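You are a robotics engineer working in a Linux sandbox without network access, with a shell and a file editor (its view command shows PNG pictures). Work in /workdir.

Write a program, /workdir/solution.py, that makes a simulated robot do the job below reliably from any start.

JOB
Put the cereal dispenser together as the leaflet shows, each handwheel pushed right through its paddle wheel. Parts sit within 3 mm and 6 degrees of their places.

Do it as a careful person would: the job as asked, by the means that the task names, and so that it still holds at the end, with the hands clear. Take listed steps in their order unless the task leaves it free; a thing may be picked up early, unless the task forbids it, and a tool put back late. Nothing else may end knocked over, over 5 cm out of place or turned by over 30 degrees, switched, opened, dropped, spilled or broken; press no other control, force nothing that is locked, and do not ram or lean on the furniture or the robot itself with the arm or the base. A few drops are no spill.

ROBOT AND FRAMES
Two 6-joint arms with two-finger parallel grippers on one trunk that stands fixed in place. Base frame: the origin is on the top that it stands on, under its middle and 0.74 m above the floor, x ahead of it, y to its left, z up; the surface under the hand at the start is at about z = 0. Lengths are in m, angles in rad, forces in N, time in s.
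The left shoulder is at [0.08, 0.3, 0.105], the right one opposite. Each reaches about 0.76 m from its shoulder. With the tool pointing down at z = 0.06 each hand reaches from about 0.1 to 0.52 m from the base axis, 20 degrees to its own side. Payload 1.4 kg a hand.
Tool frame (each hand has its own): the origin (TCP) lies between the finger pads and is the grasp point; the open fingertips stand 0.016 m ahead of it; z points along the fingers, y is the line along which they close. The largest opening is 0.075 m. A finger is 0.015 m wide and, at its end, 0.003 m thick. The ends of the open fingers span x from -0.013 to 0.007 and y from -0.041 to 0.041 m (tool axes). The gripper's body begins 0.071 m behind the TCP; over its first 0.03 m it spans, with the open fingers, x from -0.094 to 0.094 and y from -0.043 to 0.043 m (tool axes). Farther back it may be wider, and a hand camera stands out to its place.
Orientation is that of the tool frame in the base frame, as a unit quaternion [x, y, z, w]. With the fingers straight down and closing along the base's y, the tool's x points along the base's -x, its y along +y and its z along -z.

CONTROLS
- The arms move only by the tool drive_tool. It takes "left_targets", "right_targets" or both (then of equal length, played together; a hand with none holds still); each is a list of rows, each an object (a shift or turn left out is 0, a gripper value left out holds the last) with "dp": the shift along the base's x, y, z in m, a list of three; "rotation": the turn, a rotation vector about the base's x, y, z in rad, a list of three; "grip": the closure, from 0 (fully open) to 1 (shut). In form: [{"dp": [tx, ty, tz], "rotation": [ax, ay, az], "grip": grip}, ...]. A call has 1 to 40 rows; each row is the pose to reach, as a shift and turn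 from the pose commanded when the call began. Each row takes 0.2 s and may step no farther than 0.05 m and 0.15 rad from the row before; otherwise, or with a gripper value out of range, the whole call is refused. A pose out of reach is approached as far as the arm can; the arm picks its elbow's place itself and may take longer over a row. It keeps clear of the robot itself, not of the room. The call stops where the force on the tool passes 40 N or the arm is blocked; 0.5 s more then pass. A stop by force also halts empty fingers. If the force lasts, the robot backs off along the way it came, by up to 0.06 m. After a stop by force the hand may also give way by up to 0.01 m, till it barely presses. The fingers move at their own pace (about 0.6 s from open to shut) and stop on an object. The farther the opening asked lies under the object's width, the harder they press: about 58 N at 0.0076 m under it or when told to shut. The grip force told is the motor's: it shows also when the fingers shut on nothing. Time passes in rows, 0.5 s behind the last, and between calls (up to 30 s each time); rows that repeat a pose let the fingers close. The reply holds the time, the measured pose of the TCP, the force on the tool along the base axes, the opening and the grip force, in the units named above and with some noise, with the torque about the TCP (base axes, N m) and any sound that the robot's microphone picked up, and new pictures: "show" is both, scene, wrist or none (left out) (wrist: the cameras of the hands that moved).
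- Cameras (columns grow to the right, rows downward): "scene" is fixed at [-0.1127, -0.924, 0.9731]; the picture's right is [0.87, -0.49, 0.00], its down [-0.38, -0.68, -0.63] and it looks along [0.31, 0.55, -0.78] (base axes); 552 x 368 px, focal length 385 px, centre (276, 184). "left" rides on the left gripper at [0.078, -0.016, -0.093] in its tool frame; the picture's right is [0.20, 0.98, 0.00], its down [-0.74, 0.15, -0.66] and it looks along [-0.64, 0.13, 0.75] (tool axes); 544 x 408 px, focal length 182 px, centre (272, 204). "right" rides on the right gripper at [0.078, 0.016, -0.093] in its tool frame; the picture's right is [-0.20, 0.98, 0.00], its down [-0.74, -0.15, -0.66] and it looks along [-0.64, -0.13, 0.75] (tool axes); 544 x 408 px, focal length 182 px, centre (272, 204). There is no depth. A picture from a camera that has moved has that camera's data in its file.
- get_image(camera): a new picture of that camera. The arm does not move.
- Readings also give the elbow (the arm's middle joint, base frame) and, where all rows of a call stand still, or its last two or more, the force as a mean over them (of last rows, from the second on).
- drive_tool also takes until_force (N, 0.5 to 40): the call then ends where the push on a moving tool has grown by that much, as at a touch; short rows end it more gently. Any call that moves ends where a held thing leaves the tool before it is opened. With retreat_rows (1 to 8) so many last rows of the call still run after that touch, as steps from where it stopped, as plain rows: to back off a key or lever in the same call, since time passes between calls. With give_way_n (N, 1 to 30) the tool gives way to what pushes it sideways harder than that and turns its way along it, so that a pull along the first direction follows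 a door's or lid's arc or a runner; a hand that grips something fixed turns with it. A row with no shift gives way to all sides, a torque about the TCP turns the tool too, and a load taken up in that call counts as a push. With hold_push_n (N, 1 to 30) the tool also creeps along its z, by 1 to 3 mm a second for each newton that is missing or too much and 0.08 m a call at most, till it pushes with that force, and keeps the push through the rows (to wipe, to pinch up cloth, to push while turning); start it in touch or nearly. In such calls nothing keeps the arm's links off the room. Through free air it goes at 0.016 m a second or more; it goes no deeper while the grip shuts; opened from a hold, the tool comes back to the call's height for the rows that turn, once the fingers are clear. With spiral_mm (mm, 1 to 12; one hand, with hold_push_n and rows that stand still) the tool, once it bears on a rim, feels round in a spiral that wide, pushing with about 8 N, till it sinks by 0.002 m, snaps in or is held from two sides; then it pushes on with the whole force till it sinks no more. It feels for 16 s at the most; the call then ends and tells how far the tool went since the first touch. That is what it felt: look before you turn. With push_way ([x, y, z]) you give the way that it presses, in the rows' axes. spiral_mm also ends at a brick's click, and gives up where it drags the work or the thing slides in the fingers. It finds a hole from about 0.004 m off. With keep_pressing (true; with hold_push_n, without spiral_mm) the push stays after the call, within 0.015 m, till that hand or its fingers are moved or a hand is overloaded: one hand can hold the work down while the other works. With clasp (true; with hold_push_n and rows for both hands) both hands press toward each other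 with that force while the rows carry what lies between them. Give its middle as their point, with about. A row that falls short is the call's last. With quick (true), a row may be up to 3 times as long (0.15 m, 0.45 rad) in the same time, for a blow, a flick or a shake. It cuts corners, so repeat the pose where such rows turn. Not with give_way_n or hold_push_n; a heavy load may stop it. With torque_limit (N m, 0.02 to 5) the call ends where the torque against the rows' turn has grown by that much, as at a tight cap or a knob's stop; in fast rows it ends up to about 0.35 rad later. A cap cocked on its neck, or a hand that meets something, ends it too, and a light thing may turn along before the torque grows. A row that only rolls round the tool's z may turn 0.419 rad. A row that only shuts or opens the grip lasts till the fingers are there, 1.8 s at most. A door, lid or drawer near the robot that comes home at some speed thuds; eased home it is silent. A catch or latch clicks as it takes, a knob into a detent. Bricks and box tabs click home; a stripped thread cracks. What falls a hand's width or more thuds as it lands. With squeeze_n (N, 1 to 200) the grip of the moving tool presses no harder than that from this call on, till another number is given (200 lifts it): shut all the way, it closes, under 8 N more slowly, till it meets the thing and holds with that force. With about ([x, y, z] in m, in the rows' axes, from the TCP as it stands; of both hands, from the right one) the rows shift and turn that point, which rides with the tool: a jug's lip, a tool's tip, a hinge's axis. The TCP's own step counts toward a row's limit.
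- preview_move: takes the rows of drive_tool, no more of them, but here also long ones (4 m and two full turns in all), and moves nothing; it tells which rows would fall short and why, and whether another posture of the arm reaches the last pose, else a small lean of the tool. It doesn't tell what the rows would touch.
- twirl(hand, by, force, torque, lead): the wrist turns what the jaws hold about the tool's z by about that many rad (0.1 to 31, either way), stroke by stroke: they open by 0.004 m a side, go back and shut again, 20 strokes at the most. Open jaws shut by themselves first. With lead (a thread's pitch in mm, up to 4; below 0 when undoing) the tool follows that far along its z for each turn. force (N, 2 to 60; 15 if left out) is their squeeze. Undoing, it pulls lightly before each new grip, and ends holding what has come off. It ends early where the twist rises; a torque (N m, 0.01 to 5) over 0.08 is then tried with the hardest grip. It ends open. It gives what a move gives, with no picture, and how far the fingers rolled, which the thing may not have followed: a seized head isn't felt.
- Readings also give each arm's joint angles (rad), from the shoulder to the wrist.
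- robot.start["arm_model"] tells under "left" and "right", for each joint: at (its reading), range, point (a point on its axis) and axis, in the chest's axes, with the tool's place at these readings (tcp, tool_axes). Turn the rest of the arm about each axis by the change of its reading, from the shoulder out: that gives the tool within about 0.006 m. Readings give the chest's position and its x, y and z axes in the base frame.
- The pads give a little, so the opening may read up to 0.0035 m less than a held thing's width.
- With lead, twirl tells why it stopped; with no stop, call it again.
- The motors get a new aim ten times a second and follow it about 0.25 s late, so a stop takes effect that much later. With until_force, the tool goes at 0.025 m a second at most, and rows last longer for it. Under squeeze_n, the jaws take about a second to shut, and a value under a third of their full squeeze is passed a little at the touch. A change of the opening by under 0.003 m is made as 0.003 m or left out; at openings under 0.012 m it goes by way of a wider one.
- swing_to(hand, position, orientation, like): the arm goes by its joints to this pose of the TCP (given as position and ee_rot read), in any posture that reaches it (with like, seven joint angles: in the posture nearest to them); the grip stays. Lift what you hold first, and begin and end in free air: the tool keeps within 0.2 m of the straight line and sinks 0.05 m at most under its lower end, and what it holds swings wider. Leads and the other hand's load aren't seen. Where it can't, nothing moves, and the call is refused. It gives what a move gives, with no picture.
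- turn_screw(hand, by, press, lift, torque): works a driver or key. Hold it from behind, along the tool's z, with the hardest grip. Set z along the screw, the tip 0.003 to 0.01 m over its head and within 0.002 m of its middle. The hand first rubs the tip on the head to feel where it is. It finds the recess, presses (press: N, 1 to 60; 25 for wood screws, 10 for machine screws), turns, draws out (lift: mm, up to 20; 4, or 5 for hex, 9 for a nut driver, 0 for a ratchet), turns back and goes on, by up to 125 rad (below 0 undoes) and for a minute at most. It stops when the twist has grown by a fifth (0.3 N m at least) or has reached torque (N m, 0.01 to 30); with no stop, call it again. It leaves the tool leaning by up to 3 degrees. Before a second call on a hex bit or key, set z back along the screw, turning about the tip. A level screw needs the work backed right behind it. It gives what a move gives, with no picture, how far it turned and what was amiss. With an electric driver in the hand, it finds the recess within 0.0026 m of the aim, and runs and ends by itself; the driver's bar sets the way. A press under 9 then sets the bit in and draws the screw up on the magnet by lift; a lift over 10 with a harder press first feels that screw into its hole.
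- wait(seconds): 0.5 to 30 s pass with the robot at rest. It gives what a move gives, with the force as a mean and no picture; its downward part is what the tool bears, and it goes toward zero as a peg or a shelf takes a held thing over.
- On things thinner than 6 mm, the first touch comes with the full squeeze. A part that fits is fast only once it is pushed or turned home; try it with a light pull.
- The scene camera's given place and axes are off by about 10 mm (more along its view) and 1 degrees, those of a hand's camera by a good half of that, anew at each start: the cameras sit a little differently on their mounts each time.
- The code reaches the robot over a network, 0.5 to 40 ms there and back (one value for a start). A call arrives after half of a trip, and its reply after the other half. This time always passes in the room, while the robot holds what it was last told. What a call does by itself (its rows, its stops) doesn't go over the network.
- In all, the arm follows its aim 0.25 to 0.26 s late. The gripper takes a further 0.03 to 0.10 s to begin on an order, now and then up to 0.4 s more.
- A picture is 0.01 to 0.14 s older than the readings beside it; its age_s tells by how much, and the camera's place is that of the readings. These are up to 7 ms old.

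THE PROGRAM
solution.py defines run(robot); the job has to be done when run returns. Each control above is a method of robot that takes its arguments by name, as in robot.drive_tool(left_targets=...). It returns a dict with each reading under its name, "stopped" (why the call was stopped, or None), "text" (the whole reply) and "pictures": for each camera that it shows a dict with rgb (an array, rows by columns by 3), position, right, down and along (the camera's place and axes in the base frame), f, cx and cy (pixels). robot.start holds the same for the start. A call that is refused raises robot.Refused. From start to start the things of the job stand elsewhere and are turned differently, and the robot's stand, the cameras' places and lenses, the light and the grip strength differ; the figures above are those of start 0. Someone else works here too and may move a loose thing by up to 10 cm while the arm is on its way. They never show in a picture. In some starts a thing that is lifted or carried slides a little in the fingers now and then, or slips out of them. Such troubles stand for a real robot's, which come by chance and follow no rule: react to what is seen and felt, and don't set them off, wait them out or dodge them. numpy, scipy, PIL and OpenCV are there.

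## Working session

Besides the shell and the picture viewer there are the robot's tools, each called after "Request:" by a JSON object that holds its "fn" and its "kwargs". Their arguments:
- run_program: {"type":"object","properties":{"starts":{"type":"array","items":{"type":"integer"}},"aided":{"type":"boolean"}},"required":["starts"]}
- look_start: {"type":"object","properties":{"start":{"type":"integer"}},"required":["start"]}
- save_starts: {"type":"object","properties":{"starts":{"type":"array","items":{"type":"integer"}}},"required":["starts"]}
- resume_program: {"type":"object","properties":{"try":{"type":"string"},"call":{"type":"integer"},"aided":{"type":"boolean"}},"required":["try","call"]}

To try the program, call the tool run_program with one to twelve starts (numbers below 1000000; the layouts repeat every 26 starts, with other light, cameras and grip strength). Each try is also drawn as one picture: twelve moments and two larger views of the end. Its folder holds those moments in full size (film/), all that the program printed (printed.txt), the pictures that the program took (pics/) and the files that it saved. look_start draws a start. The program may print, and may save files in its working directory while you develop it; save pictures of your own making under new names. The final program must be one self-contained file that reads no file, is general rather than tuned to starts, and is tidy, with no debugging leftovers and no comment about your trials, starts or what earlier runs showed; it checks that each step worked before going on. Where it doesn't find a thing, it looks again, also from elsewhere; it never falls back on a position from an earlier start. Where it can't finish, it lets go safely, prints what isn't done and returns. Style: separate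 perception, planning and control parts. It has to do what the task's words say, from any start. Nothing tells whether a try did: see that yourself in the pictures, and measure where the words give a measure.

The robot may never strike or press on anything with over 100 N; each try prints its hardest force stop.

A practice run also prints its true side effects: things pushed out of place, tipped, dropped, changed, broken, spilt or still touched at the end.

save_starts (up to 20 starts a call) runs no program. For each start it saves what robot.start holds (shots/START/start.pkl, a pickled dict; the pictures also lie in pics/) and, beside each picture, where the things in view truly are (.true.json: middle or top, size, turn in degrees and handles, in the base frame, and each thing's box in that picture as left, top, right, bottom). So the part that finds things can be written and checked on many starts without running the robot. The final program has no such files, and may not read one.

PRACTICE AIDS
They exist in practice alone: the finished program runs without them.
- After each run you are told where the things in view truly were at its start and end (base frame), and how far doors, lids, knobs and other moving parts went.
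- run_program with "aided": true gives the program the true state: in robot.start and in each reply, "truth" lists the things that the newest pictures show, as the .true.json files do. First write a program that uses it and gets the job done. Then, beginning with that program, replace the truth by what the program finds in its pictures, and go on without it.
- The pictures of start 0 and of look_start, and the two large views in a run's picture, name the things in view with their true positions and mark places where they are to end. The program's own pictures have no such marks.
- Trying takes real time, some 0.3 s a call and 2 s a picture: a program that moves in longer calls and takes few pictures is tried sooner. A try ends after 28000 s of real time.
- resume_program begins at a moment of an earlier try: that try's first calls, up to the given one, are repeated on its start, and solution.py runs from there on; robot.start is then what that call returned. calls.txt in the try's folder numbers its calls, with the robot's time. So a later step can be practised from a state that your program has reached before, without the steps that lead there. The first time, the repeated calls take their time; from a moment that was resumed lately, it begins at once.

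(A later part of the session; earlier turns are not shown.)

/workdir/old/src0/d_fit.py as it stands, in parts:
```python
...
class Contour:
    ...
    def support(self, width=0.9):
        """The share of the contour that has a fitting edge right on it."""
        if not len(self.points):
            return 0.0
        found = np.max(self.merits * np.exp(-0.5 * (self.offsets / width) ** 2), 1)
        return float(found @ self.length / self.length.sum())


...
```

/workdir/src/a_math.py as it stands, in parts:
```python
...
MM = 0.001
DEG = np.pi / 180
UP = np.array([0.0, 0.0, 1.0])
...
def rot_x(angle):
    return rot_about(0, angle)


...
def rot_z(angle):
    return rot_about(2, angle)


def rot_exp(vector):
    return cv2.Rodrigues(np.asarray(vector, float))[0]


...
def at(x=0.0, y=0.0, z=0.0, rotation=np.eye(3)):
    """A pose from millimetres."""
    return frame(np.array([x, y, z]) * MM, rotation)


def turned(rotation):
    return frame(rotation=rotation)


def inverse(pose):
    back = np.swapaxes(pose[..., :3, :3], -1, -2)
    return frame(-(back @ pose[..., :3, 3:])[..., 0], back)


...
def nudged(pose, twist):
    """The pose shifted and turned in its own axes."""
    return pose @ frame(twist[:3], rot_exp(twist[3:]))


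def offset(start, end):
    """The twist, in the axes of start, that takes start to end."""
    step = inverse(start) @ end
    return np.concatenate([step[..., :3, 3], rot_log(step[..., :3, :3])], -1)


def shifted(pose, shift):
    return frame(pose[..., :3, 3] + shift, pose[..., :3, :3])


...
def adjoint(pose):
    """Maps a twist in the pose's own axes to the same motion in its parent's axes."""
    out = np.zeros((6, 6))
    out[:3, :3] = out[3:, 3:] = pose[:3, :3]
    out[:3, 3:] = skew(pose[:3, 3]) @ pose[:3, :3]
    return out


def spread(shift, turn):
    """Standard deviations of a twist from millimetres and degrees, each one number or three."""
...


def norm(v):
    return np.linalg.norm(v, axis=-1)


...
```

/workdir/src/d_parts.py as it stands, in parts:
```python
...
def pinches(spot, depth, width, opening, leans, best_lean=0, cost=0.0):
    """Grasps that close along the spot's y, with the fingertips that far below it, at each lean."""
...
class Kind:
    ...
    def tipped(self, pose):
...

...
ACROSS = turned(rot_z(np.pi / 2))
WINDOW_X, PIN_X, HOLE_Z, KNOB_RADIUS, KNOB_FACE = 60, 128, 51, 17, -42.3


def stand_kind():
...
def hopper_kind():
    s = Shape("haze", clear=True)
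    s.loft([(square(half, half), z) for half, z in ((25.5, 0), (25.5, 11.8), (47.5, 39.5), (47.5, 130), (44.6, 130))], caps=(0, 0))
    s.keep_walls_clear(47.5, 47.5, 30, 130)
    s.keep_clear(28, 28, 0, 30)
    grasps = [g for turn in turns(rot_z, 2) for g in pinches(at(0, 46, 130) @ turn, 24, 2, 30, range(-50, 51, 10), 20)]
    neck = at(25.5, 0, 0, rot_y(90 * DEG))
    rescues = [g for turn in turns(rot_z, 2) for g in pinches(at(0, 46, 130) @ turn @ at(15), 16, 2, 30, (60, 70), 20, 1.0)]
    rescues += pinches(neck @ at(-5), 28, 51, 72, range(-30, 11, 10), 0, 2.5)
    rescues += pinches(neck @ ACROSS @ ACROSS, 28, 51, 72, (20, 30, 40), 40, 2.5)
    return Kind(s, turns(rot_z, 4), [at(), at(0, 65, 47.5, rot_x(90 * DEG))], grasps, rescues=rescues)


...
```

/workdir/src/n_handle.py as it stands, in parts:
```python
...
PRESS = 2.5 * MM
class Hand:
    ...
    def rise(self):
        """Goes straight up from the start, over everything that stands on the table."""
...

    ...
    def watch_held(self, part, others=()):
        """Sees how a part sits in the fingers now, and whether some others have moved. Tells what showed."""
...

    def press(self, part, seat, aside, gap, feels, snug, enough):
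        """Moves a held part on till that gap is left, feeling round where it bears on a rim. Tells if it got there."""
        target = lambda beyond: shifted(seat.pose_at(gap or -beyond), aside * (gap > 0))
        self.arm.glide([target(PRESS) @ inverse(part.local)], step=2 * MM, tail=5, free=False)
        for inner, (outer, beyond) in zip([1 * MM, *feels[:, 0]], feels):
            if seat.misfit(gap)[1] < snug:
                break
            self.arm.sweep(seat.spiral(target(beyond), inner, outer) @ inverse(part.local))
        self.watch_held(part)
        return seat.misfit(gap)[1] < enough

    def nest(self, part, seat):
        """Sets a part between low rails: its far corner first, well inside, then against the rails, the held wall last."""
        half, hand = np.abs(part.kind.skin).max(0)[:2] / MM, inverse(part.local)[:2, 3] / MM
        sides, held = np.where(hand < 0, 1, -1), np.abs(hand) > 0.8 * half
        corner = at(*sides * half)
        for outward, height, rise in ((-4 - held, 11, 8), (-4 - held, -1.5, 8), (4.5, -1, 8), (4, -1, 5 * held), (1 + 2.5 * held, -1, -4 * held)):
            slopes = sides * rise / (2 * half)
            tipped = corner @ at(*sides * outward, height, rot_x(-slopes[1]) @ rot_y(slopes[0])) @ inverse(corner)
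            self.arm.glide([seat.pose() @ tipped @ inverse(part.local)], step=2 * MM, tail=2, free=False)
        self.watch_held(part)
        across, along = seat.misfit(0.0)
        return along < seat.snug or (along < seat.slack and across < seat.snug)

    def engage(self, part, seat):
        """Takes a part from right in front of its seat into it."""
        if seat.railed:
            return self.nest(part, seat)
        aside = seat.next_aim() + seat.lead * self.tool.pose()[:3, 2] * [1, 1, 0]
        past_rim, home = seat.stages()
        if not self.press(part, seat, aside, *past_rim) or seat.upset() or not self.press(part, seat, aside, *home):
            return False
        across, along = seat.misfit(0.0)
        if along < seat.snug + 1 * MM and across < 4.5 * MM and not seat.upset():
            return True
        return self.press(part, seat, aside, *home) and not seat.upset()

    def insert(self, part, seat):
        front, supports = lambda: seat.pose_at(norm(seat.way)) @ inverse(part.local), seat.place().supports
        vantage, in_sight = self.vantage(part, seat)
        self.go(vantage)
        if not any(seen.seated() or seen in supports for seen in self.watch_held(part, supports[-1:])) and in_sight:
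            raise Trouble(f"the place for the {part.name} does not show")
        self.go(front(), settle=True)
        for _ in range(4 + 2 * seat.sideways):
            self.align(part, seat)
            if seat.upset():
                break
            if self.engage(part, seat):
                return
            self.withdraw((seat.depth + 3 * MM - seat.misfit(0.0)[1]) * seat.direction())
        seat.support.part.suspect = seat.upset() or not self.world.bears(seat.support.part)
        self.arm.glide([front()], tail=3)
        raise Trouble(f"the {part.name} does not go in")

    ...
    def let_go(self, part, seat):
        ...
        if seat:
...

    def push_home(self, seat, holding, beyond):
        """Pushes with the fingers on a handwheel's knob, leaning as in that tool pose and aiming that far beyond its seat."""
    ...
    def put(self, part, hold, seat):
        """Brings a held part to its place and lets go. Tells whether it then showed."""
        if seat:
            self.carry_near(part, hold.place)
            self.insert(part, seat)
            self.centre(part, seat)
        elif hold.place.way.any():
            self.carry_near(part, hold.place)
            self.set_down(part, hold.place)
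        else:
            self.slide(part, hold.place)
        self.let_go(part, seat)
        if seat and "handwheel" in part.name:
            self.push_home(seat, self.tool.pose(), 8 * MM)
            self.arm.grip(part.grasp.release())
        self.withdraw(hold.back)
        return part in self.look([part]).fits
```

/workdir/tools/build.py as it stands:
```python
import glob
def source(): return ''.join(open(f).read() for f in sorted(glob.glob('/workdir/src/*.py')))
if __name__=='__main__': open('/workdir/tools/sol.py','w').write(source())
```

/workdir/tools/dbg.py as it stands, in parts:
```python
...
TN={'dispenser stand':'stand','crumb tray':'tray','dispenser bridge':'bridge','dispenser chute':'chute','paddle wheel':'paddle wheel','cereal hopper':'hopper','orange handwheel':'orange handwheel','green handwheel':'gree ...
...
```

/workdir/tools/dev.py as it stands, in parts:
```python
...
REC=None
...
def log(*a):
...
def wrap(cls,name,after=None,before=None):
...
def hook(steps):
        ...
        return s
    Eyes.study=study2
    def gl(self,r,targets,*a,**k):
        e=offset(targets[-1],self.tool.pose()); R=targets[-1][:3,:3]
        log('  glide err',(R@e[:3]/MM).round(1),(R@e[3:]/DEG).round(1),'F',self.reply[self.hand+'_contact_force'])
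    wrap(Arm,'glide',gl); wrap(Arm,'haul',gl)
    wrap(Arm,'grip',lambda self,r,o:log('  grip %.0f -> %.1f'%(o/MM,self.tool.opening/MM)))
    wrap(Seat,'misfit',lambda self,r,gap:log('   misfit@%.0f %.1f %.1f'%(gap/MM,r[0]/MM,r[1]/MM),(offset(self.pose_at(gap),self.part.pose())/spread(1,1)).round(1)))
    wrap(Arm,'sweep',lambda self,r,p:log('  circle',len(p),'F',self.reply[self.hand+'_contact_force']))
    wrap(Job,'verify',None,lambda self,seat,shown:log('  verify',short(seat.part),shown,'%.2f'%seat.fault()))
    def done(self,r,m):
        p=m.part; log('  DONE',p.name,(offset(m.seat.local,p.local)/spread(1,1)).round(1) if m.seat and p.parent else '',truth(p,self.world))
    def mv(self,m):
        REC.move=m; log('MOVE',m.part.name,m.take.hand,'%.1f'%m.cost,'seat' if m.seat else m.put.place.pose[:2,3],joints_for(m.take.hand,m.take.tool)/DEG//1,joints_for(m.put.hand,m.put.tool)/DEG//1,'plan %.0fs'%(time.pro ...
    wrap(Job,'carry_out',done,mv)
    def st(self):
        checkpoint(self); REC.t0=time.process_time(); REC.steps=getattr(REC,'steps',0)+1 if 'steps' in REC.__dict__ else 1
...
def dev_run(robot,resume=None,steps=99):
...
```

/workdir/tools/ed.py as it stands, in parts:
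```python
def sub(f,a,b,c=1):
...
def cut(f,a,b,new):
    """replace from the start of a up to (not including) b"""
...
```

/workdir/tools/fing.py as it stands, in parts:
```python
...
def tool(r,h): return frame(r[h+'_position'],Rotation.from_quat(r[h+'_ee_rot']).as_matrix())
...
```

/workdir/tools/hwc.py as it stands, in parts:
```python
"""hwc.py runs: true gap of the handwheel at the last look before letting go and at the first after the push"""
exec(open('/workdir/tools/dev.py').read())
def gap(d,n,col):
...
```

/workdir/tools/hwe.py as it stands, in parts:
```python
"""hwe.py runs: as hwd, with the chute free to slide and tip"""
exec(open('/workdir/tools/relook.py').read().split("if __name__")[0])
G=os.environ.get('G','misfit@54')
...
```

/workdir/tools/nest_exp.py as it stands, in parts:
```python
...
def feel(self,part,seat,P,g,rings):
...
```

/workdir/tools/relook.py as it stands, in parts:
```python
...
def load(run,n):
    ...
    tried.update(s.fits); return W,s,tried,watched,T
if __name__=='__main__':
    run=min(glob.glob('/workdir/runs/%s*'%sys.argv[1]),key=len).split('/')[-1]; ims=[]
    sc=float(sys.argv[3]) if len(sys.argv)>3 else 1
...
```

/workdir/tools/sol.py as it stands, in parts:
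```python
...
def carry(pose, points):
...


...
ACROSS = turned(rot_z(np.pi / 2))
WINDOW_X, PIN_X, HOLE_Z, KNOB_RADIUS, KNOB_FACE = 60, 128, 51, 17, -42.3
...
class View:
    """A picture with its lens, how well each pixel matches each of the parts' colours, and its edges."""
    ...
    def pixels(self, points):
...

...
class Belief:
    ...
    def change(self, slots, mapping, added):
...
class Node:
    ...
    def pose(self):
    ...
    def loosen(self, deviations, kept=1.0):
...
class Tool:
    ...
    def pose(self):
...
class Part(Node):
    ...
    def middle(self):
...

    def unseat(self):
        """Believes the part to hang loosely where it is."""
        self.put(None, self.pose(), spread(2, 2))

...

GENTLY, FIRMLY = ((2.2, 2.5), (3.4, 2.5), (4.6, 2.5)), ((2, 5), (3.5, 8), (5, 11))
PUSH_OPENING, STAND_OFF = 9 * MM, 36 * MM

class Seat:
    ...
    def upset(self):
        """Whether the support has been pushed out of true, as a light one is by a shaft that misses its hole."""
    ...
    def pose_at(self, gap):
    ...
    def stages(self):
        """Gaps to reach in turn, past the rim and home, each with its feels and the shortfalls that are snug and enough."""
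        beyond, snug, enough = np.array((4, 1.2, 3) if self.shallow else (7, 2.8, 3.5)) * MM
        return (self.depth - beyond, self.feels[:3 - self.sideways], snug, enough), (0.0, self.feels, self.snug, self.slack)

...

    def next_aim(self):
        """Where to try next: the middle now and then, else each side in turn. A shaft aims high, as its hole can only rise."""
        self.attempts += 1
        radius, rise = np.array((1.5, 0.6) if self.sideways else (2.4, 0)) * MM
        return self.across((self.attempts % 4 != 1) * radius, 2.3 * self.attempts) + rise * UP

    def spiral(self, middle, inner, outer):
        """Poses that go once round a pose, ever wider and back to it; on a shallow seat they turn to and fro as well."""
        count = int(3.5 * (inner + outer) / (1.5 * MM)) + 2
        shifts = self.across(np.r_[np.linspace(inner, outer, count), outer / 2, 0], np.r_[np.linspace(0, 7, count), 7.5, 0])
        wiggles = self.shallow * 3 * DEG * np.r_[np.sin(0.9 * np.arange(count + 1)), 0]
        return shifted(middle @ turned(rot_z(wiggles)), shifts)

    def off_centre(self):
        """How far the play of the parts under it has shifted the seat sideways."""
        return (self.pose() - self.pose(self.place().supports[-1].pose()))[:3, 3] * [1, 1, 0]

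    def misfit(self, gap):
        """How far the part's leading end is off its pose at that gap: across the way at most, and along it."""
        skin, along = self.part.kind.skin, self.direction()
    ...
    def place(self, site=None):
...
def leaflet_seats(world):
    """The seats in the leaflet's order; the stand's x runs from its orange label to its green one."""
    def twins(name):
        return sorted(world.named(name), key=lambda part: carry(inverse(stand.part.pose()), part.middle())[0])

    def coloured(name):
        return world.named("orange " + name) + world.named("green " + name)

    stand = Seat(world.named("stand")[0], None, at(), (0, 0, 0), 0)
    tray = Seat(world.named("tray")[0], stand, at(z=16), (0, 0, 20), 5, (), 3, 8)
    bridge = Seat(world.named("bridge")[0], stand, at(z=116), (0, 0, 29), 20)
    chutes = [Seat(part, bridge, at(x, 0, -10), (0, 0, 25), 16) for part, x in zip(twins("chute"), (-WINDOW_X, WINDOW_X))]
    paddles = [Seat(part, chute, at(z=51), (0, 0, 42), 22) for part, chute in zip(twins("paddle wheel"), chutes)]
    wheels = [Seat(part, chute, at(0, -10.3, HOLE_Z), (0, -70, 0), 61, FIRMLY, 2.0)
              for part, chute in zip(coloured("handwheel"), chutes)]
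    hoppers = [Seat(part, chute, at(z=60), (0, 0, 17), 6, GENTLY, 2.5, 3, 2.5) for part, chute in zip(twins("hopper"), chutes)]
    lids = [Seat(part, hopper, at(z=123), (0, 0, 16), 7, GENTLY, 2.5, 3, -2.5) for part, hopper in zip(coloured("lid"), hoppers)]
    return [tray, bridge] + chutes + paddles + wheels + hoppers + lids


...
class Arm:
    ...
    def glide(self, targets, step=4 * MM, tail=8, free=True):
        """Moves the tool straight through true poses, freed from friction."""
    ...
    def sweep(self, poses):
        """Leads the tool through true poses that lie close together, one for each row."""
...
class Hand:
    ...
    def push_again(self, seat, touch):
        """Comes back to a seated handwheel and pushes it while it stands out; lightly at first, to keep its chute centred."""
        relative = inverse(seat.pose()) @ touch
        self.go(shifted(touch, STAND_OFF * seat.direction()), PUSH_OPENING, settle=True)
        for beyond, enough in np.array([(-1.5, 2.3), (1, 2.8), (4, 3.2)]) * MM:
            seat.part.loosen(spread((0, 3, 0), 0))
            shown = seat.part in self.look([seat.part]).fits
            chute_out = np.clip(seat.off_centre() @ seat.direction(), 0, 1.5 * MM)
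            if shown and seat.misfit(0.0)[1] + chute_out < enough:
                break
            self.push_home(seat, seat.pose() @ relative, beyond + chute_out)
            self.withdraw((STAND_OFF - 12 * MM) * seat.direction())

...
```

View /workdir/view/a.png

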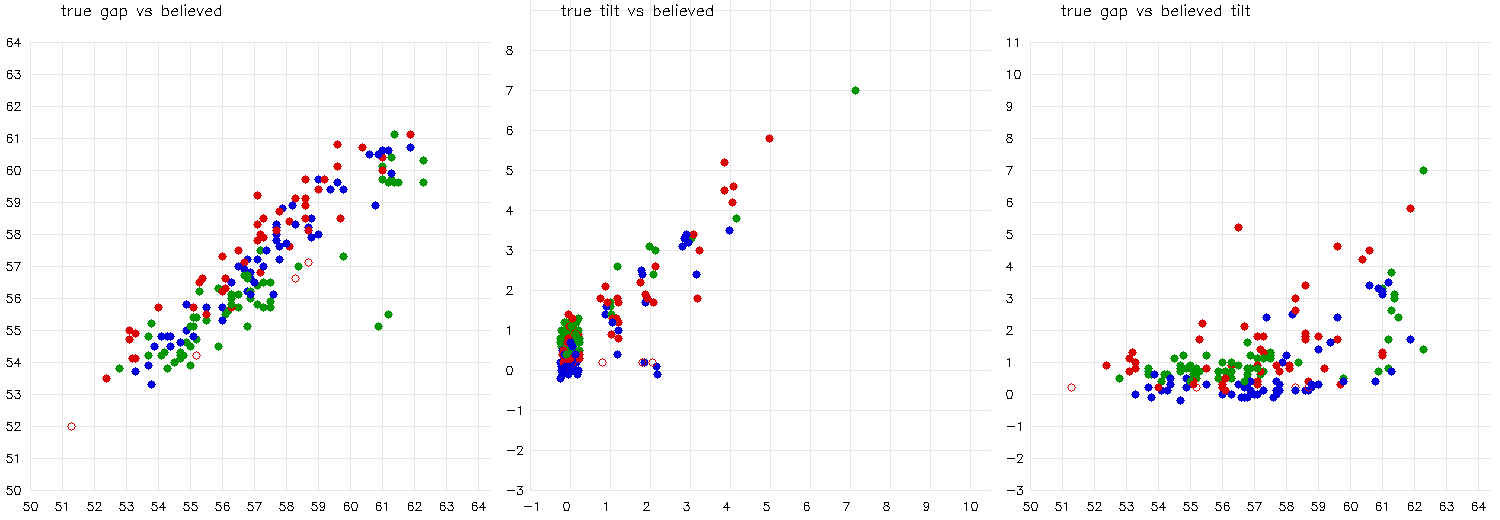

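```bash
cd /workdir; export OMP_NUM_THREADS=1 OPENBLAS_NUM_THREADS=1; rm -rf old/src073; cp -r src old/src073; cat tools/ed.py; sed -n 1,128p src/a_math.py | grep -A3 "^def \(at\|offset\|nudged\|adjoint\|spread\|angle_between\|shifted\)(" | head -50
python3 - <<'EOF'
exec(open('/workdir/tools/ed.py').read())
sub('d_parts','''pinches(neck @ at(-5), 28, 51, 72,''','''pinches(neck @ at(-5), 28, 57, 75,''')
sub('d_parts','''pinches(neck @ ACROSS @ ACROSS, 28, 51, 72,''','''pinches(neck @ ACROSS @ ACROSS, 28, 57, 75,''')
sub('f_world','''    def unseat(self):''','''    def tip(self, edge):
        """Allows for a seated part having been pushed along its y, and tipped over an edge that runs along its x."""
        twist = adjoint(edge)[:, 3] * 2.5 * DEG
        self.loosen(spread((0.7, 1.5, 0), (0, 0, 0.7)))
        self.belief.change(self.slots, np.eye(6), np.outer(twist, twist))

    def settle(self):
        """Believes a seated part to stand upright again. Tells how far it was tipped."""
        error, level = offset(self.home, self.local), np.array([1.0, 1, 0, 0, 0, 1])
        self.local = nudged(self.home, level * error)
        self.belief.change(self.slots, np.diag(level), np.diag(spread(0.3, 0.2) ** 2))
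        return norm(error[3:5])

    def unseat(self):''')
sub('k_plan','''GENTLY, FIRMLY = ((2.2, 2.5), (3.4, 2.5), (4.6, 2.5)), ((2, 5), (3.5, 8), (5, 11))
''','''GENTLY, FIRMLY = ((2.2, 2.5), (3.4, 2.5), (4.6, 2.5)), ((2, 5), (3.5, 6))
SHAFT_AIMS = np.array([(0, 0, 1), (2.2, 0, 1), (-2.2, 0, 1), (0, 0, 3), (4, 0, 1.5), (-4, 0, 1.5), (0, 0, -1.2)]) * MM
''')
sub('k_plan','''self.feels[:3 - self.sideways], snug''','''self.feels, snug''')
cut('k_plan','''    def next_aim(self):''','''    def spiral(''','''    def next_aim(self):
        """Where to try next: the middle now and then, else each side in turn. A shaft aims high, as its hole can only rise."""
        self.attempts += 1
        if self.sideways:
            return self.pose()[:3, :3] @ SHAFT_AIMS[(self.attempts - 1) % len(SHAFT_AIMS)]
        return self.across((self.attempts % 4 != 1) * 2.4 * MM, 2.3 * self.attempts)

''')
cut('n_handle','''    def press(self''','''    def nest(''','''    def feel(self, part, seat, aside, gap, feels, snug, dip=0.0):
        """Moves a held part on till that gap is left, feeling round where it bears on a rim."""
        target = lambda beyond: shifted(seat.pose_at(gap or -beyond), aside) @ turned(rot_x(-dip))
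        self.arm.glide([target(PRESS) @ inverse(part.local)], step=2 * MM, tail=5, free=False)
        for inner, (outer, beyond) in zip([1 * MM, *feels[:, 0]], feels):
            if seat.misfit(gap)[1] < snug:
                break
            self.arm.sweep(seat.spiral(target(beyond), inner, outer) @ inverse(part.local))

    def press(self, part, seat, aside, gap, feels, snug, enough):
        """Feels a held part in till that gap is left. Tells if it got there."""
        self.feel(part, seat, aside * (gap > 0), gap, feels, snug)
        self.watch_held(part)
        return seat.misfit(gap)[1] < enough

    def feed(self, part, seat, aside, gap, dip=0.0):
        """Feels a shaft into its chute till that gap is left. Tells the gap that is left, and how far the chute has tipped."""
        self.feel(part, seat, aside, gap, seat.feels, seat.snug, dip)
        seat.support.part.tip(CHUTE_HEEL)
        self.watch_held(part)
        return seat.misfit(0.0)[1], seat.support.part.settle()

    def thread(self, part, seat):
        """Feeds a shaft in a little at a time, as a miss would push the chute over.

        Once in, it bears down, tip first: that keeps the chute upright and the paddle wheel in its bearings.
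        """
        aside, gap, low = seat.next_aim(), seat.depth, -2 * MM * UP
        while gap > seat.depth - 8 * MM:
            before, (gap, tilt) = gap, self.feed(part, seat, aside, gap - 7 * MM)
            if gap > before - 1.6 * MM or tilt > 4 * DEG or seat.upset():
                return False
        for dip in np.array([1.5, 3, 0]) * DEG:
            self.arm.glide([shifted(seat.pose_at(max(gap, 12 * MM)), low) @ inverse(part.local)], tail=3, free=False)
            gap, _ = self.feed(part, seat, low, 0.0, dip)
            if gap < seat.slack or seat.upset():
                break
        return gap < 9 * MM and not seat.upset()

''')
cut('n_handle','''        if seat.railed:
            return self.nest(part, seat)''','''    def insert(''','''        if seat.railed or seat.sideways:
            return (self.nest if seat.railed else self.thread)(part, seat)
        aside = seat.next_aim() + seat.lead * self.tool.pose()[:3, 2] * [1, 1, 0]
        past_rim, home = seat.stages()
        if not (self.press(part, seat, aside, *past_rim) and self.press(part, seat, aside, *home)):
            return False
        across, along = seat.misfit(0.0)
        return (along < seat.snug + 1 * MM and across < 4.5 * MM) or self.press(part, seat, aside, *home)

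''')
sub('n_handle','''range(4 + 2 * seat.sideways)''','''range(len(SHAFT_AIMS) if seat.sideways else 4)''')
sub('n_handle','''        self.let_go(part, seat)
        if seat and "handwheel" in part.name:
            self.push_home(seat, self.tool.pose(), 8 * MM)
''','''        left = seat and max(seat.misfit(0.0)[1] - 2 * MM, 0)
        self.let_go(part, seat)
        if seat and seat.sideways:
            self.push_home(seat, self.tool.pose(), 8 * MM - left)
''')
sub('k_plan','''(0, -70, 0), 61, FIRMLY, 2.0)''','''(0, -70, 0), 61, FIRMLY, 2.8)''')
sub('d_parts','''WINDOW_X, PIN_X, HOLE_Z, KNOB_RADIUS, KNOB_FACE = 60, 128, 51, 17, -42.3
''','''WINDOW_X, PIN_X, HOLE_Z, KNOB_RADIUS, KNOB_FACE = 60, 128, 51, 17, -42.3
CHUTE_HEEL = at(0, 29, 16)
''')
EOF
grep -n "def push_home" -A10 src/n_handle.py; python3 tools/build.py; grep -n "CHECKPOINT" -A1 runs/073_start362/log.txt | grep handwheel | head -3
```

```text
def sub(f,a,b,c=1):
    f='/workdir/src/'+f+'.py' if '/' not in f else f
    s=open(f).read(); assert a in s,(f,a); open(f,'w').write(s.replace(a,b,c))
def cut(f,a,b,new):
    """replace from the start of a up to (not including) b"""
    f='/workdir/src/'+f+'.py'; s=open(f).read(); i=s.index(a); j=s.index(b,i+1) if b else len(s); open(f,'w').write(s[:i]+new+s[j:])
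def at(x=0.0, y=0.0, z=0.0, rotation=np.eye(3)):
    """A pose from millimetres."""
    return frame(np.array([x, y, z]) * MM, rotation)

--
def nudged(pose, twist):
    """The pose shifted and turned in its own axes."""
    return pose @ frame(twist[:3], rot_exp(twist[3:]))

--
def offset(start, end):
    """The twist, in the axes of start, that takes start to end."""
    step = inverse(start) @ end
    return np.concatenate([step[..., :3, 3], rot_log(step[..., :3, :3])], -1)
--
def shifted(pose, shift):
    return frame(pose[..., :3, 3] + shift, pose[..., :3, :3])


--
def adjoint(pose):
    """Maps a twist in the pose's own axes to the same motion in its parent's axes."""
    out = np.zeros((6, 6))
    out[:3, :3] = out[3:, 3:] = pose[:3, :3]
--
def spread(shift, turn):
    """Standard deviations of a twist from millimetres and degrees, each one number or three."""
    return np.r_[np.broadcast_to(shift, 3) * MM, np.broadcast_to(turn, 3) * DEG]

--
def angle_between(a, b):
    return np.arccos(np.clip((np.sum(a[..., :3, :3] * b[..., :3, :3], (-1, -2)) - 1) / 2, -1, 1))
266:    def push_home(self, seat, holding, beyond):
267-        """Pushes with the fingers on a handwheel's knob, leaning as in that tool pose and aiming that far beyond its seat."""
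268-        touch = touching(self.name, seat, holding)
269-        clear, pushed = (shifted(touch, gap * seat.direction()) for gap in (12 * MM + max(seat.misfit(0.0)[1], 0), -beyond))
270-        self.arm.glide([clear], tail=4)
271-        self.arm.grip(PUSH_OPENING)
272-        self.arm.glide([pushed], step=2.5 * MM, tail=5, free=False)
273-        self.arm.glide([clear], tail=2, free=False)
274-        seat.part.sit(seat.support.part, seat.local, seat.play)
275-
276-    def push_again(self, seat, touch):
318-310   617 MOVE orange handwheel left 1.5 seat [ 51. -24. 144.  46. 105.  50.] [64. 17. 82. 46. 99. 73.] plan 0s
500-414   864 MOVE orange handwheel left 3.1 seat [ 73.  14.  85.  47. 105.  81.] [ 59.   3. 135. -35.  86.  84.] plan 0s
668-503  1092 MOVE orange handwheel left 3.8 seat [ 71.  -1. 139. -35.  98.  86.] [ 62.   7. 103.  21.  94.  75.] plan 0s
```

```bash
cd /workdir; export OMP_NUM_THREADS=1 OPENBLAS_NUM_THREADS=1
python3 - <<'EOF'
exec(open('/workdir/tools/ed.py').read())
sub('k_plan','PUSH_OPENING, STAND_OFF = 9 * MM, 36 * MM','PUSH_OPENING, RUN_UP, STAND_OFF = 9 * MM, 14 * MM, 36 * MM')
sub('n_handle','for gap in (12 * MM + max(seat.misfit(0.0)[1], 0), -beyond))','for gap in (RUN_UP + max(seat.misfit(0.0)[1], 0), -beyond))')
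sub('n_handle','(STAND_OFF - 12 * MM)','(STAND_OFF - RUN_UP)')
sub('/workdir/tools/dev.py',"    wrap(Arm,'sweep',","""    def fd(self,r,part,seat,aside,gap,dip=0):
        T=REC.T; R=seat.place().supports[-1].pose()[:3,:3].T; tc=[t for t in T if 'chute' in t['name']]; th=[t for t in T if TN.get(t['name'])==part.name]; x=''
        if tc and th:
            th=th[0]; tc=min(tc,key=lambda t:norm(np.array(t['centre'])-th['centre'])); v=R@(np.array(th['centre'])-tc['centre'])/MM
            x='true %.1f cht %d hwt %d z %d x %.1f'%(-v[1]-10.3+18*np.sin(tc['tilt']*DEG),tc['tilt'],th['tilt'],th['centre'][2]*1000,v[0])
        log(' FEED to %.0f dip %.1f aside %s -> %.1f tilt %.1f'%(gap/MM,dip/DEG,(R@aside/MM).round().astype(int),r[0]/MM,r[1]/DEG),x)
    wrap(Hand,'feed',fd)
    wrap(Arm,'sweep',""")
EOF
python3 tools/build.py
cat > tools/rs <<'EOF'
#!/bin/bash
# rs run call steps
cat > /workdir/solution.py <<E
exec(open('/workdir/tools/dev.py').read())
def run(robot): dev_run(robot,('$1',$2),$3)
E
EOF
chmod +x tools/rs; tools/rs 073_start362 310 1
for r in 073_start369 073_start370 071_start350 070_start344 070_start339 070_start336 069_start326 069_start332 070_start343 069_start321; do echo $r $(grep "MOVE.*handwheel.*seat" runs/$r/log.txt | awk '{print $1$4}' | head -4) $(ls runs/$r/cp_*.pkl 2>/dev/null | wc -l); done
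```

```text
073_start369 295orange 21
073_start370 287orange 359orange 381green 31
071_start350 298orange 367orange 393green 18
070_start344 294orange 407orange 466orange 591orange 22
070_start339 303orange 376green 476green 18
070_start336 294orange 377orange 453green 19
069_start326 268orange 387green 18
069_start332 270orange 342orange 364green 19
070_start343 307orange 365green 18
069_start321 266orange 298green 402green 17
```

Request:
{"fn": "resume_program", "kwargs": {"try": "073_start362", "call": 310, "aided": true}}

```text
start 362: the program ran to its end; ended at 727 s after 50 calls; force stops 0; side effects: none; picture: runs/074_start362/film.png
truly, at the start (base frame, m): dispenser stand middle [0.28, -0.201, 0.065], turned -84.0 degrees; crumb tray middle [0.181, -0.677, 0.01], turned -19.0 degrees; dispenser bridge middle [0.313, 0.282, 0.006], turned -5.0 degrees; dispenser chute middle [0.149, -0.043, 0.033], turned -86.0 degrees; paddle wheel middle [0.204, 0.096, 0.019], turned -75.0 degrees; orange handwheel middle [0.217, 0.162, 0.017], turned -90.0 degrees; cereal hopper middle [0.323, 0.011, 0.065], turned -92.0 degrees; orange hopper lid middle [0.37, 0.163, 0.016], turned -96.0 degrees; dispenser chute middle [0.146, -0.433, 0.033], turned -113.0 degrees; paddle wheel middle [0.23, -0.407, 0.019], turned -91.0 degrees; green handwheel middle [0.217, -0.562, 0.017], turned -90.0 degrees; cereal hopper middle [0.345, -0.415, 0.065], turned -83.0 degrees; green hopper lid middle [0.403, -0.547, 0.016], turned -94.0 degrees; dispenser leaflet middle [0.581, 0.11, 0.133], turned -87.0 degrees
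truly, at the end (base frame, m): dispenser stand middle [0.303, -0.201, 0.065], turned -84.0 degrees; crumb tray middle [0.303, -0.202, 0.026], turned 96.0 degrees; dispenser bridge middle [0.304, -0.201, 0.116], turned 96.0 degrees; dispenser chute middle [0.299, -0.142, 0.139], turned -84.0 degrees; paddle wheel middle [0.299, -0.142, 0.157], turned -85.0 degrees; orange handwheel middle [0.288, -0.143, 0.157], turned -86.0 degrees; cereal hopper middle [0.323, 0.011, 0.065], turned -92.0 degrees; orange hopper lid middle [0.37, 0.163, 0.016], turned -96.0 degrees; dispenser chute middle [0.311, -0.26, 0.139], turned -84.0 degrees; paddle wheel middle [0.311, -0.261, 0.157], turned -84.0 degrees; green handwheel middle [0.192, -0.549, 0.017], turned 84.0 degrees; cereal hopper middle [0.244, -0.62, 0.06], turned 69.0 degrees; green hopper lid middle [0.403, -0.547, 0.016], turned -94.0 degrees
```

```bash
cd /workdir; grep "FEED\|circle\|DONE\|TROUBLE\|verify" runs/074*/log.txt | cut -c1-150; grep "MOVE\|TROUBLE" runs/073_start362/log.txt | head -14 | cut -c1-110;  grep "DONE hopper" runs/073_start362/log.txt | head -3; tools/rs 070_start344 294 1
```

```text
334   666  FEED to 54 dip 0.0 aside [0 0 1] -> 57.1 tilt 2.3 true 55.7 cht 2 hwt 90 z 159 x -0.0
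336   669  FEED to 50 dip 0.0 aside [0 0 1] -> 52.5 tilt 1.9 true 51.4 cht 1 hwt 90 z 159 x 0.4
339   681   circle 11 F [-2.6, 2.3, -0.4]
340   686   circle 16 F [-1.9, 0.4, 0.9]
341   686  FEED to 0 dip 1.5 aside [ 0  0 -2] -> 5.9 tilt 1.4 true 5.2 cht 1 hwt 88 z 158 x 0.4
344   695   circle 11 F [-1.0, 1.4, 0.1]
345   699   circle 16 F [-0.1, -2.1, 2.3]
346   699  FEED to 0 dip 3.0 aside [ 0  0 -2] -> 6.1 tilt 3.3 true 5.8 cht 3 hwt 86 z 160 x 0.4
349   708   circle 11 F [-1.5, 1.0, 0.7]
350   712   circle 16 F [-1.6, -1.0, 0.6]
351   712  FEED to 0 dip 0.0 aside [ 0  0 -2] -> 5.3 tilt 1.7 true 5.4 cht 2 hwt 89 z 158 x -0.6
360   727   verify orha True 0.26
360   727   DONE orange handwheel [-0.5 -0.6 -0.1  0.   2.4 -0.8] T [-59.3  -8.9 157. ] yaw -2 tilt 91 z [0.132, 0.182] bel [-0. -2. -0.] st [0.303, -
 17    30 MOVE stand right 3.2 [ 0.33 -0.2 ] [-10. -27. 134.  42.  82. -14.] [ -8. -20. 130.  39.  86.  -7.] p
 44    76 MOVE tray right 0.2 seat [-63.  29.  90.  59.  90. -45.] [ 34.  -2. 125.  56.  89. -62.] plan 6s
 90   197 MOVE chute right 2.4 [ 0.1  -0.54] [ 62.   7. 112.  60.  90.  58.] [-82.   4. 114.  60.  90.   8.] p
108   236 MOVE bridge left 7.4 [ 0.14 -0.06] [  3.   1. 127.  41.  89.  -2.] [77. 24. 98. 47. 89. -3.] plan 1s
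113   246 TROUBLE the bridge is not where it was T [-534.7   50.2    6. ] yaw 79 tilt 0 z [0.0, 0.012] bel [55
116   250 MOVE bridge left 7.5 [ 0.14 -0.06] [ -9.  -1. 129.  41.  87. -13.] [77. 24. 98. 47. 89. -3.] plan 2s
135   286 MOVE bridge right 2.5 seat [ 77.  18. 110.  60.  93. -22.] [  6.  -4. 109.  73.  79.  90.] plan 1s
163   344 MOVE chute right 0.3 seat [-79. -15. 131.  43.  93.  10.] [35. -4. 98. 68. 99. 28.] plan 0s
190   390 MOVE chute right 4.6 seat [-67. -30. 138.  56.  76. -42.] [  3. -12. 103.  68.  89.  -3.] plan 0s
218   438 MOVE paddle wheel right 1.6 seat [ 75.  25.  92.  46. 116.  57.] [ 39. -12. 103.  61. 106.  29.] pla
247   493 MOVE hopper right 2.6 [ 0.26 -0.68] [-31.   6.  98.  59.  77. -36.] [-67.  21.  79.  60.  97.  21.] 
260   517 TROUBLE dropped on purpose T [218.2  19.3  86. ] yaw 1 tilt 0 z [0.021, 0.151] bel [ 91. -31.  40.] 
283   568 MOVE paddle wheel right 1.5 seat [-34. -23. 140.  44.  79. -32.] [ 10. -12. 101.  69.  91.   3.] pla
310   617 MOVE orange handwheel left 1.5 seat [ 51. -24. 144.  46. 105.  50.] [64. 17. 82. 46. 99. 73.] plan 0
```

Request:
{"fn": "resume_program", "kwargs": {"try": "070_start344", "call": 294, "aided": true}}

```text
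start 344: the program ran to its end; ended at 818 s after 53 calls; force stops 0; side effects: none; picture: runs/075_start344/film.png
truly, at the start (base frame, m): dispenser stand middle [0.269, -0.302, 0.065], turned -99.0 degrees; crumb tray middle [0.278, -0.786, 0.01], turned -23.0 degrees; dispenser bridge middle [0.252, 0.188, 0.006], turned -10.0 degrees; dispenser chute middle [0.155, -0.1, 0.033], turned -77.0 degrees; paddle wheel middle [0.147, -0.007, 0.019], turned -87.0 degrees; orange handwheel middle [0.217, 0.062, 0.017], turned -90.0 degrees; cereal hopper middle [0.321, -0.075, 0.065], turned -87.0 degrees; orange hopper lid middle [0.349, 0.054, 0.016], turned -95.0 degrees; dispenser chute middle [0.147, -0.534, 0.033], turned -90.0 degrees; paddle wheel middle [0.117, -0.611, 0.019], turned -75.0 degrees; green handwheel middle [0.217, -0.662, 0.017], turned -90.0 degrees; cereal hopper middle [0.426, -0.489, 0.065], turned -85.0 degrees; green hopper lid middle [0.352, -0.635, 0.016], turned -80.0 degrees; dispenser leaflet middle [0.602, -0.021, 0.133], turned -89.0 degrees; card deck middle [0.585, 0.62, 0.01], turned -83.0 degrees
truly, at the end (base frame, m): dispenser stand middle [0.31, -0.242, 0.065], turned -98.0 degrees; crumb tray middle [0.309, -0.242, 0.026], turned 82.0 degrees; dispenser bridge middle [0.31, -0.242, 0.116], turned 82.0 degrees; dispenser chute middle [0.319, -0.184, 0.139], turned -98.0 degrees; paddle wheel middle [0.319, -0.183, 0.157], turned -97.0 degrees; orange handwheel middle [0.303, -0.182, 0.157], turned -98.0 degrees; cereal hopper middle [0.115, 0.112, 0.065], turned -23.0 degrees; orange hopper lid middle [0.349, 0.054, 0.016], turned -95.0 degrees; dispenser chute middle [0.303, -0.301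, 0.139], turned -98.0 degrees; paddle wheel middle [0.302, -0.301, 0.157], turned 82.0 degrees; green handwheel middle [0.217, -0.662, 0.017], turned -90.0 degrees; cereal hopper middle [0.426, -0.489, 0.065], turned -85.0 degrees; green hopper lid middle [0.352, -0.635, 0.016], turned -80.0 degrees; dispenser leaflet middle [0.602, -0.021, 0.133], turned -89.0 degrees
```

```bash
cd /workdir; grep "FEED\|circle\|DONE\|TROUBLE\|verify" runs/075*/log.txt | cut -c1-150; awk '$1>=336 && $1<=360' runs/074*/log.txt | grep -v "misfit@6" | cut -c1-130
```

```text
316   707  FEED to 54 dip 0.0 aside [0 0 1] -> 54.5 tilt 1.1 true 53.4 cht 0 hwt 90 z 157 x -1.1
318   711  FEED to 48 dip 0.0 aside [0 0 1] -> 46.8 tilt 1.2 true 45.2 cht 0 hwt 90 z 156 x -0.1
322   732   circle 11 F [-3.9, 4.1, -1.3]
323   739   circle 16 F [0.0, 0.5, 2.7]
324   739  FEED to 0 dip 1.5 aside [ 0  0 -2] -> 8.0 tilt 2.3 true 7.6 cht 2 hwt 88 z 158 x -0.8
327   754   circle 11 F [-4.3, 4.3, -2.3]
328   761   circle 16 F [-1.9, 2.8, 0.6]
329   761  FEED to 0 dip 3.0 aside [ 0  0 -2] -> 5.3 tilt 0.0 true 8.2 cht 4 hwt 86 z 159 x -0.8
332   776   circle 11 F [-3.5, 4.8, -2.2]
333   784   circle 16 F [-0.9, -0.1, 1.7]
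334   784  FEED to 0 dip 0.0 aside [ 0  0 -2] -> 8.5 tilt 1.7 true 7.3 cht 1 hwt 88 z 158 x -0.8
343   805   verify orha True 1.61
346   818 TROUBLE the orange handwheel does not sit right T [-58.4 -15.3 157. ] yaw 0 tilt 92 z [0.131, 0.182] bel [ 0.  0. -1.] st [0.31, -0.242]
336   669  look left  orha 0.41/47
336   669    misfit@0 0.6 52.5 [ -0.2 -52.6  -0.7   1.7   0.    0. ]
336   669  FEED to 50 dip 0.0 aside [0 0 1] -> 52.5 tilt 1.9 true 51.4 cht 1 hwt 90 z 159 x 0.4
337   671   glide err [ 0.  -0.9  2.5] [0. 0. 0.] F [1.4, -2.1, 0.1]
338   678   glide err [-5.2 -1.2  3.6] [-0.2  0.3 -0.1] F [-1.8, -1.3, 0.6]
338   678    misfit@0 0.8 3.0 [ 0.7 -2.8  1.4 -1.8 -0.2 -0.1]
339   681   circle 11 F [-2.6, 2.3, -0.4]
339   681    misfit@0 1.3 2.9 [ 0.8 -2.7  1.6 -2.2 -0.4 -0.7]
340   686   circle 16 F [-1.9, 0.4, 0.9]
341   686  look left  orha 0.53/43
341   686    misfit@0 0.7 5.9 [ 0.2 -5.9  0.5 -0.9 -0.3 -0.6]
341   686  FEED to 0 dip 1.5 aside [ 0  0 -2] -> 5.9 tilt 1.4 true 5.2 cht 1 hwt 88 z 158 x 0.4
342   688   glide err [ 0.4 -1.1  3.4] [-0.4  0.4 -0.3] F [1.0, -0.6, 0.1]
343   691   glide err [-6.  -1.2  4.7] [-0.3  0.3 -0.1] F [-4.2, 5.5, -3.6]
343   691    misfit@0 0.9 4.0 [ 0.7 -3.7  2.5 -3.4 -0.3 -0.1]
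344   695   circle 11 F [-1.0, 1.4, 0.1]
344   695    misfit@0 1.2 3.4 [ 0.6 -3.1  3.4 -3.8 -0.2 -0.5]
345   699   circle 16 F [-0.1, -2.1, 2.3]
346   699  look left  orha 0.53/43
346   699    misfit@0 0.9 6.1 [ 0.3 -6.1  0.6 -0.7 -0.4 -0.7]
346   699  FEED to 0 dip 3.0 aside [ 0  0 -2] -> 6.1 tilt 3.3 true 5.8 cht 3 hwt 86 z 160 x 0.4
347   701   glide err [-0.3 -0.8  3.1] [-0.2  0.4 -0.2] F [0.7, -1.2, 1.9]
348   705   glide err [-6.  0.  4.] [-0.1  0.6 -0.2] F [-2.1, 2.2, -1.7]
348   705    misfit@0 1.2 3.6 [-0.5 -3.6  1.6 -0.6 -0.  -0.2]
349   708   circle 11 F [-1.5, 1.0, 0.7]
349   708    misfit@0 1.2 3.1 [-0.1 -3.1  1.8 -0.9 -0.2 -0.9]
350   712   circle 16 F [-1.6, -1.0, 0.6]
351   712  look left  orha 0.53/42
351   712    misfit@0 0.4 5.3 [-0.4 -5.4 -0.2  0.6 -0.4 -0.9]
351   712  FEED to 0 dip 0.0 aside [ 0  0 -2] -> 5.3 tilt 1.7 true 5.4 cht 2 hwt 89 z 158 x -0.6
351   712    misfit@0 0.4 3.9 [-0.4 -3.9  1.1 -1.1 -0.4 -0.9]
353   714   grip 47 -> 47.5
353   714    misfit@0 0.0 0.0 [0. 0. 0. 0. 0. 0.]
354   717   glide err [ 1.9 -4.7  0.1] [-0.4  0.2 -0.3] F [0.9, -2.3, 0.2]
355   718   grip 9 -> 8.7
356   722   glide err [-8.  -1.6  2.4] [-0.6  0.9 -0.5] F [-1.8, 2.2, -1.5]
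357   724   glide err [-1.   0.3  0.5] [-0.1  0.1  0.1] F [0.0, -2.4, 0.0]
358   724   grip 47 -> 47.9
359   727   glide err [ 0.5 -0.2  7.2] [-1.1 -0.5  0.2] F [0.3, 0.8, -1.4]
360   727  look left  orha 0.71/42
360   727   verify orha True 0.26
360   727   DONE orange handwheel [-0.5 -0.6 -0.1  0.   2.4 -0.8] T [-59.3  -8.9 157. ] yaw -2 tilt 91 z [0.132, 0.182] bel [-0. -
360   727 CHECKPOINT 
```

```bash
cd /workdir; export OMP_NUM_THREADS=1 OPENBLAS_NUM_THREADS=1; grep -n "look.* ch 0\.[0-9]*/[0-9][0-9][0-9]" runs/070_start344/log.txt | head -12; grep -A28 "MOVE paddle wheel.*seat" runs/070_start344/log.txt | grep "look\|MOVE" | head -30 | cut -c1-80
```

```text
160:177   432  look right  ch 0.66/283
161:179   436  look right  ch 0.65/247
166:184   447  look right  ch 0.58/220
168:187   450  look right  st 0.51/488 ch 0.55/220
169:189   453  look right  st 0.49/362 ch 0.52/220
172:192   460  look right  ch 0.54/220
176:194   463  look right  ch 0.53/220
180:196   466  look right  ch 0.56/200
184:198   469  look right  ch 0.56/200
189:202   474  look right  ch 0.68/237
194:204   480  look right  ch 0.63/213
195:206   484  look right  ch 0.63/251
243   559 MOVE paddle wheel right 1.4 seat [ 64. -13. 137.  25.  88.  -3.] [ 30.
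245   564  look right  pawh 0.58/227
249   572  look right  pawh 0.58/190
251   574  look scene  !grli 0.32/74
252   574  look right  st 0.56/274 pawh 0.56/191
254   578  look right  st 0.51/51 pawh 0.59/191
258   587  look right  pawh 0.54/181
261   594  look right  pawh 0.51/145
263   598  look right  pawh 0.37/52
267   602  look right  pawh 0.53/105
267   602 MOVE paddle wheel right 1.7 seat [-69.  13. 107.  61. 119.  96.] [  2.
269   609  look right  pawh 0.56/170
271   612  look right  pawh 0.58/222
276   622  look right  pawh 0.55/187
278   628  look scene 
279   628  look right  st 0.56/50 pawh 0.59/187
281   632  look right  st 0.53/45 pawh 0.59/187
285   641  look right  pawh 0.56/178
288   647  look right  pawh 0.51/143
290   651  look right  pawh 0.41/58
```

```bash
cd /workdir; export OMP_NUM_THREADS=1 OPENBLAS_NUM_THREADS=1; cat > tools/crop.py <<'EOF'
"""crop.py name px run:n ... : raw crops round the nearest part of that name"""
exec(open('/workdir/tools/relook.py').read().split("if __name__")[0])
ims=[]; px=int(sys.argv[2])
for a in sys.argv[3:]:
    run,n=a.split(':'); run=min(glob.glob('/workdir/runs/%s*'%run),key=len).split('/')[-1]
    W,cam,pic,watched,T=load(run,n); C=inverse(W.cameras[cam].pose())
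    m=min((carry(C,p.middle()) for p in W.parts if sys.argv[1] in p.name),key=norm); v=View(pic); c=v.pixels(m); r=v.f*0.05/m[2]
    s=px/2/r; M=np.array([[s,0,px/2-s*c[0]],[0,s,px/2-s*c[1]]]); im=cv2.warpAffine(pic['rgb'],M,(px,px),flags=cv2.INTER_CUBIC)[...,::-1].copy()
    cv2.putText(im,a,(4,14),0,.45,(0,255,255)); ims.append(im)
k=int(os.environ.get('COLS',3)); ims+=[0*ims[0]]*(-len(ims)%k)
cv2.imwrite('/workdir/view/a.png',np.vstack([np.hstack(ims[i:i+k]) for i in range(0,len(ims),k)]))
EOF
python3 tools/crop.py chute 450 070_start344:177 070_start344:179 070_start344:202 070_start344:204 070_start344:267 070_start344:294
```

```text
(no output)
```

View /workdir/view/a.png

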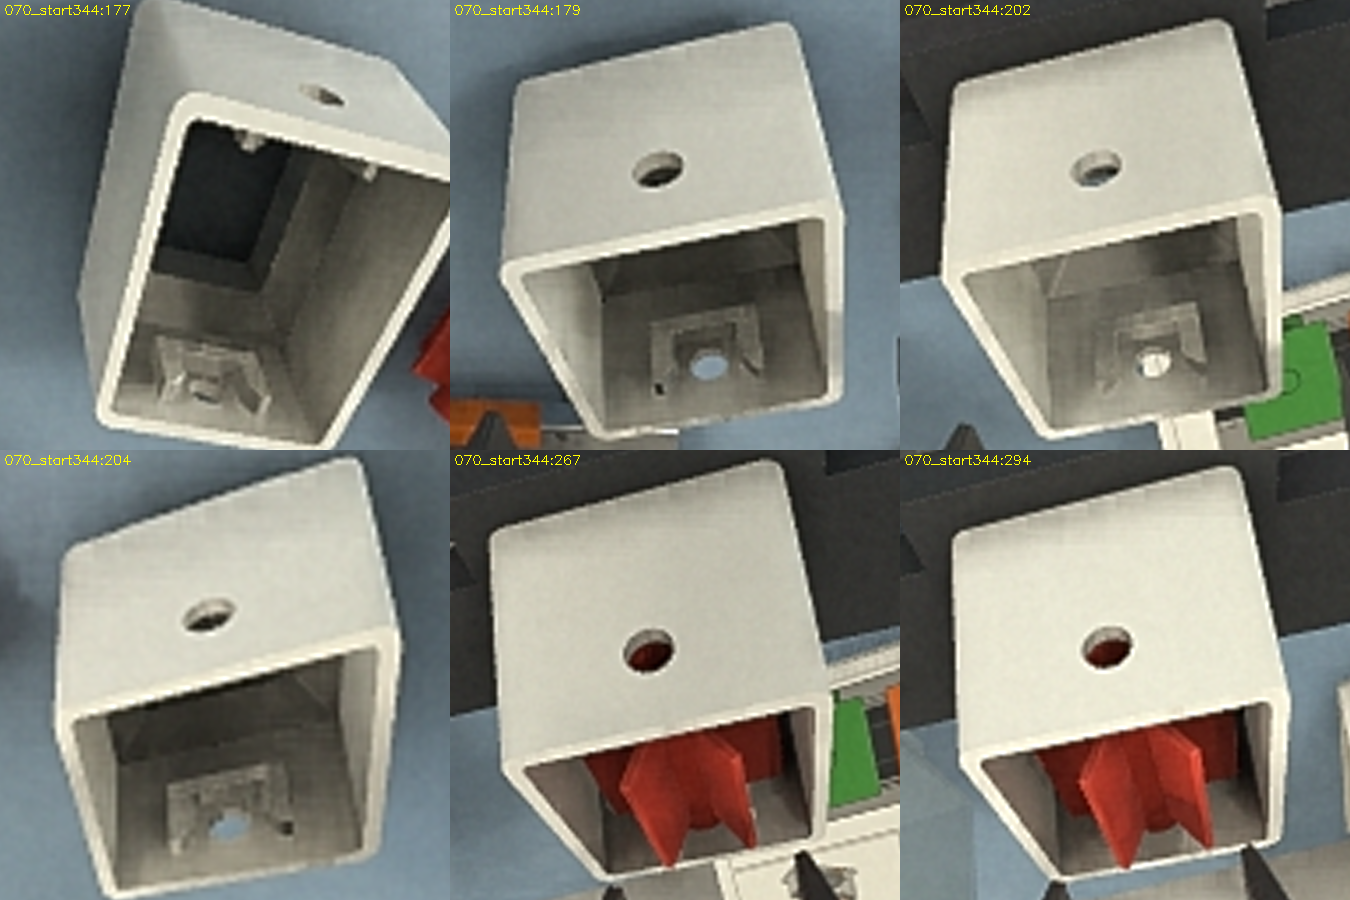

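```bash
cd /workdir; export OMP_NUM_THREADS=1 OPENBLAS_NUM_THREADS=1; grep -A3 "^def rot_exp" src/a_math.py
python3 - <<'EOF'
exec(open('/workdir/tools/ed.py').read())
cut('k_plan','''    def spiral(''','''    def off_centre(''','''    def spiral(self, middle, inner, outer):
        """Poses that go once round a pose, ever wider and back to it.

        On a shallow seat they turn to and fro as well. Of a shaft only the tip goes round, lest it drag its support along.
        """
        count = int(3.5 * (inner + outer) / (1.5 * MM)) + 2
        shifts = self.across(np.r_[np.linspace(inner, outer, count), outer / 2, 0], np.r_[np.linspace(0, 7, count), 7.5, 0])
        if self.sideways:
            return middle @ COLLAR @ turned(rot_exp(np.cross([0, 1, 0], shifts @ middle[:3, :3]) / self.depth)) @ inverse(COLLAR)
        wiggles = self.shallow * 3 * DEG * np.r_[np.sin(0.9 * np.arange(count + 1)), 0]
        return shifted(middle @ turned(rot_z(wiggles)), shifts)

''')
sub('d_parts','CHUTE_HEEL = at(0, 29, 16)','CHUTE_HEEL, COLLAR = at(0, 29, 16), at(y=-18.7)')
sub('k_plan','((2, 5), (3.5, 6))','((2.5, 2.5), (4, 4))')
sub('n_handle','np.array([1.5, 3, 0]) * DEG','np.array([0, -1.5, 1.5]) * DEG')
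sub('n_handle','seat.depth, -2 * MM * UP','seat.depth, -1 * MM * UP')
EOF
python3 tools/build.py
```

```text
def rot_exp(vector):
    return cv2.Rodrigues(np.asarray(vector, float))[0]
```

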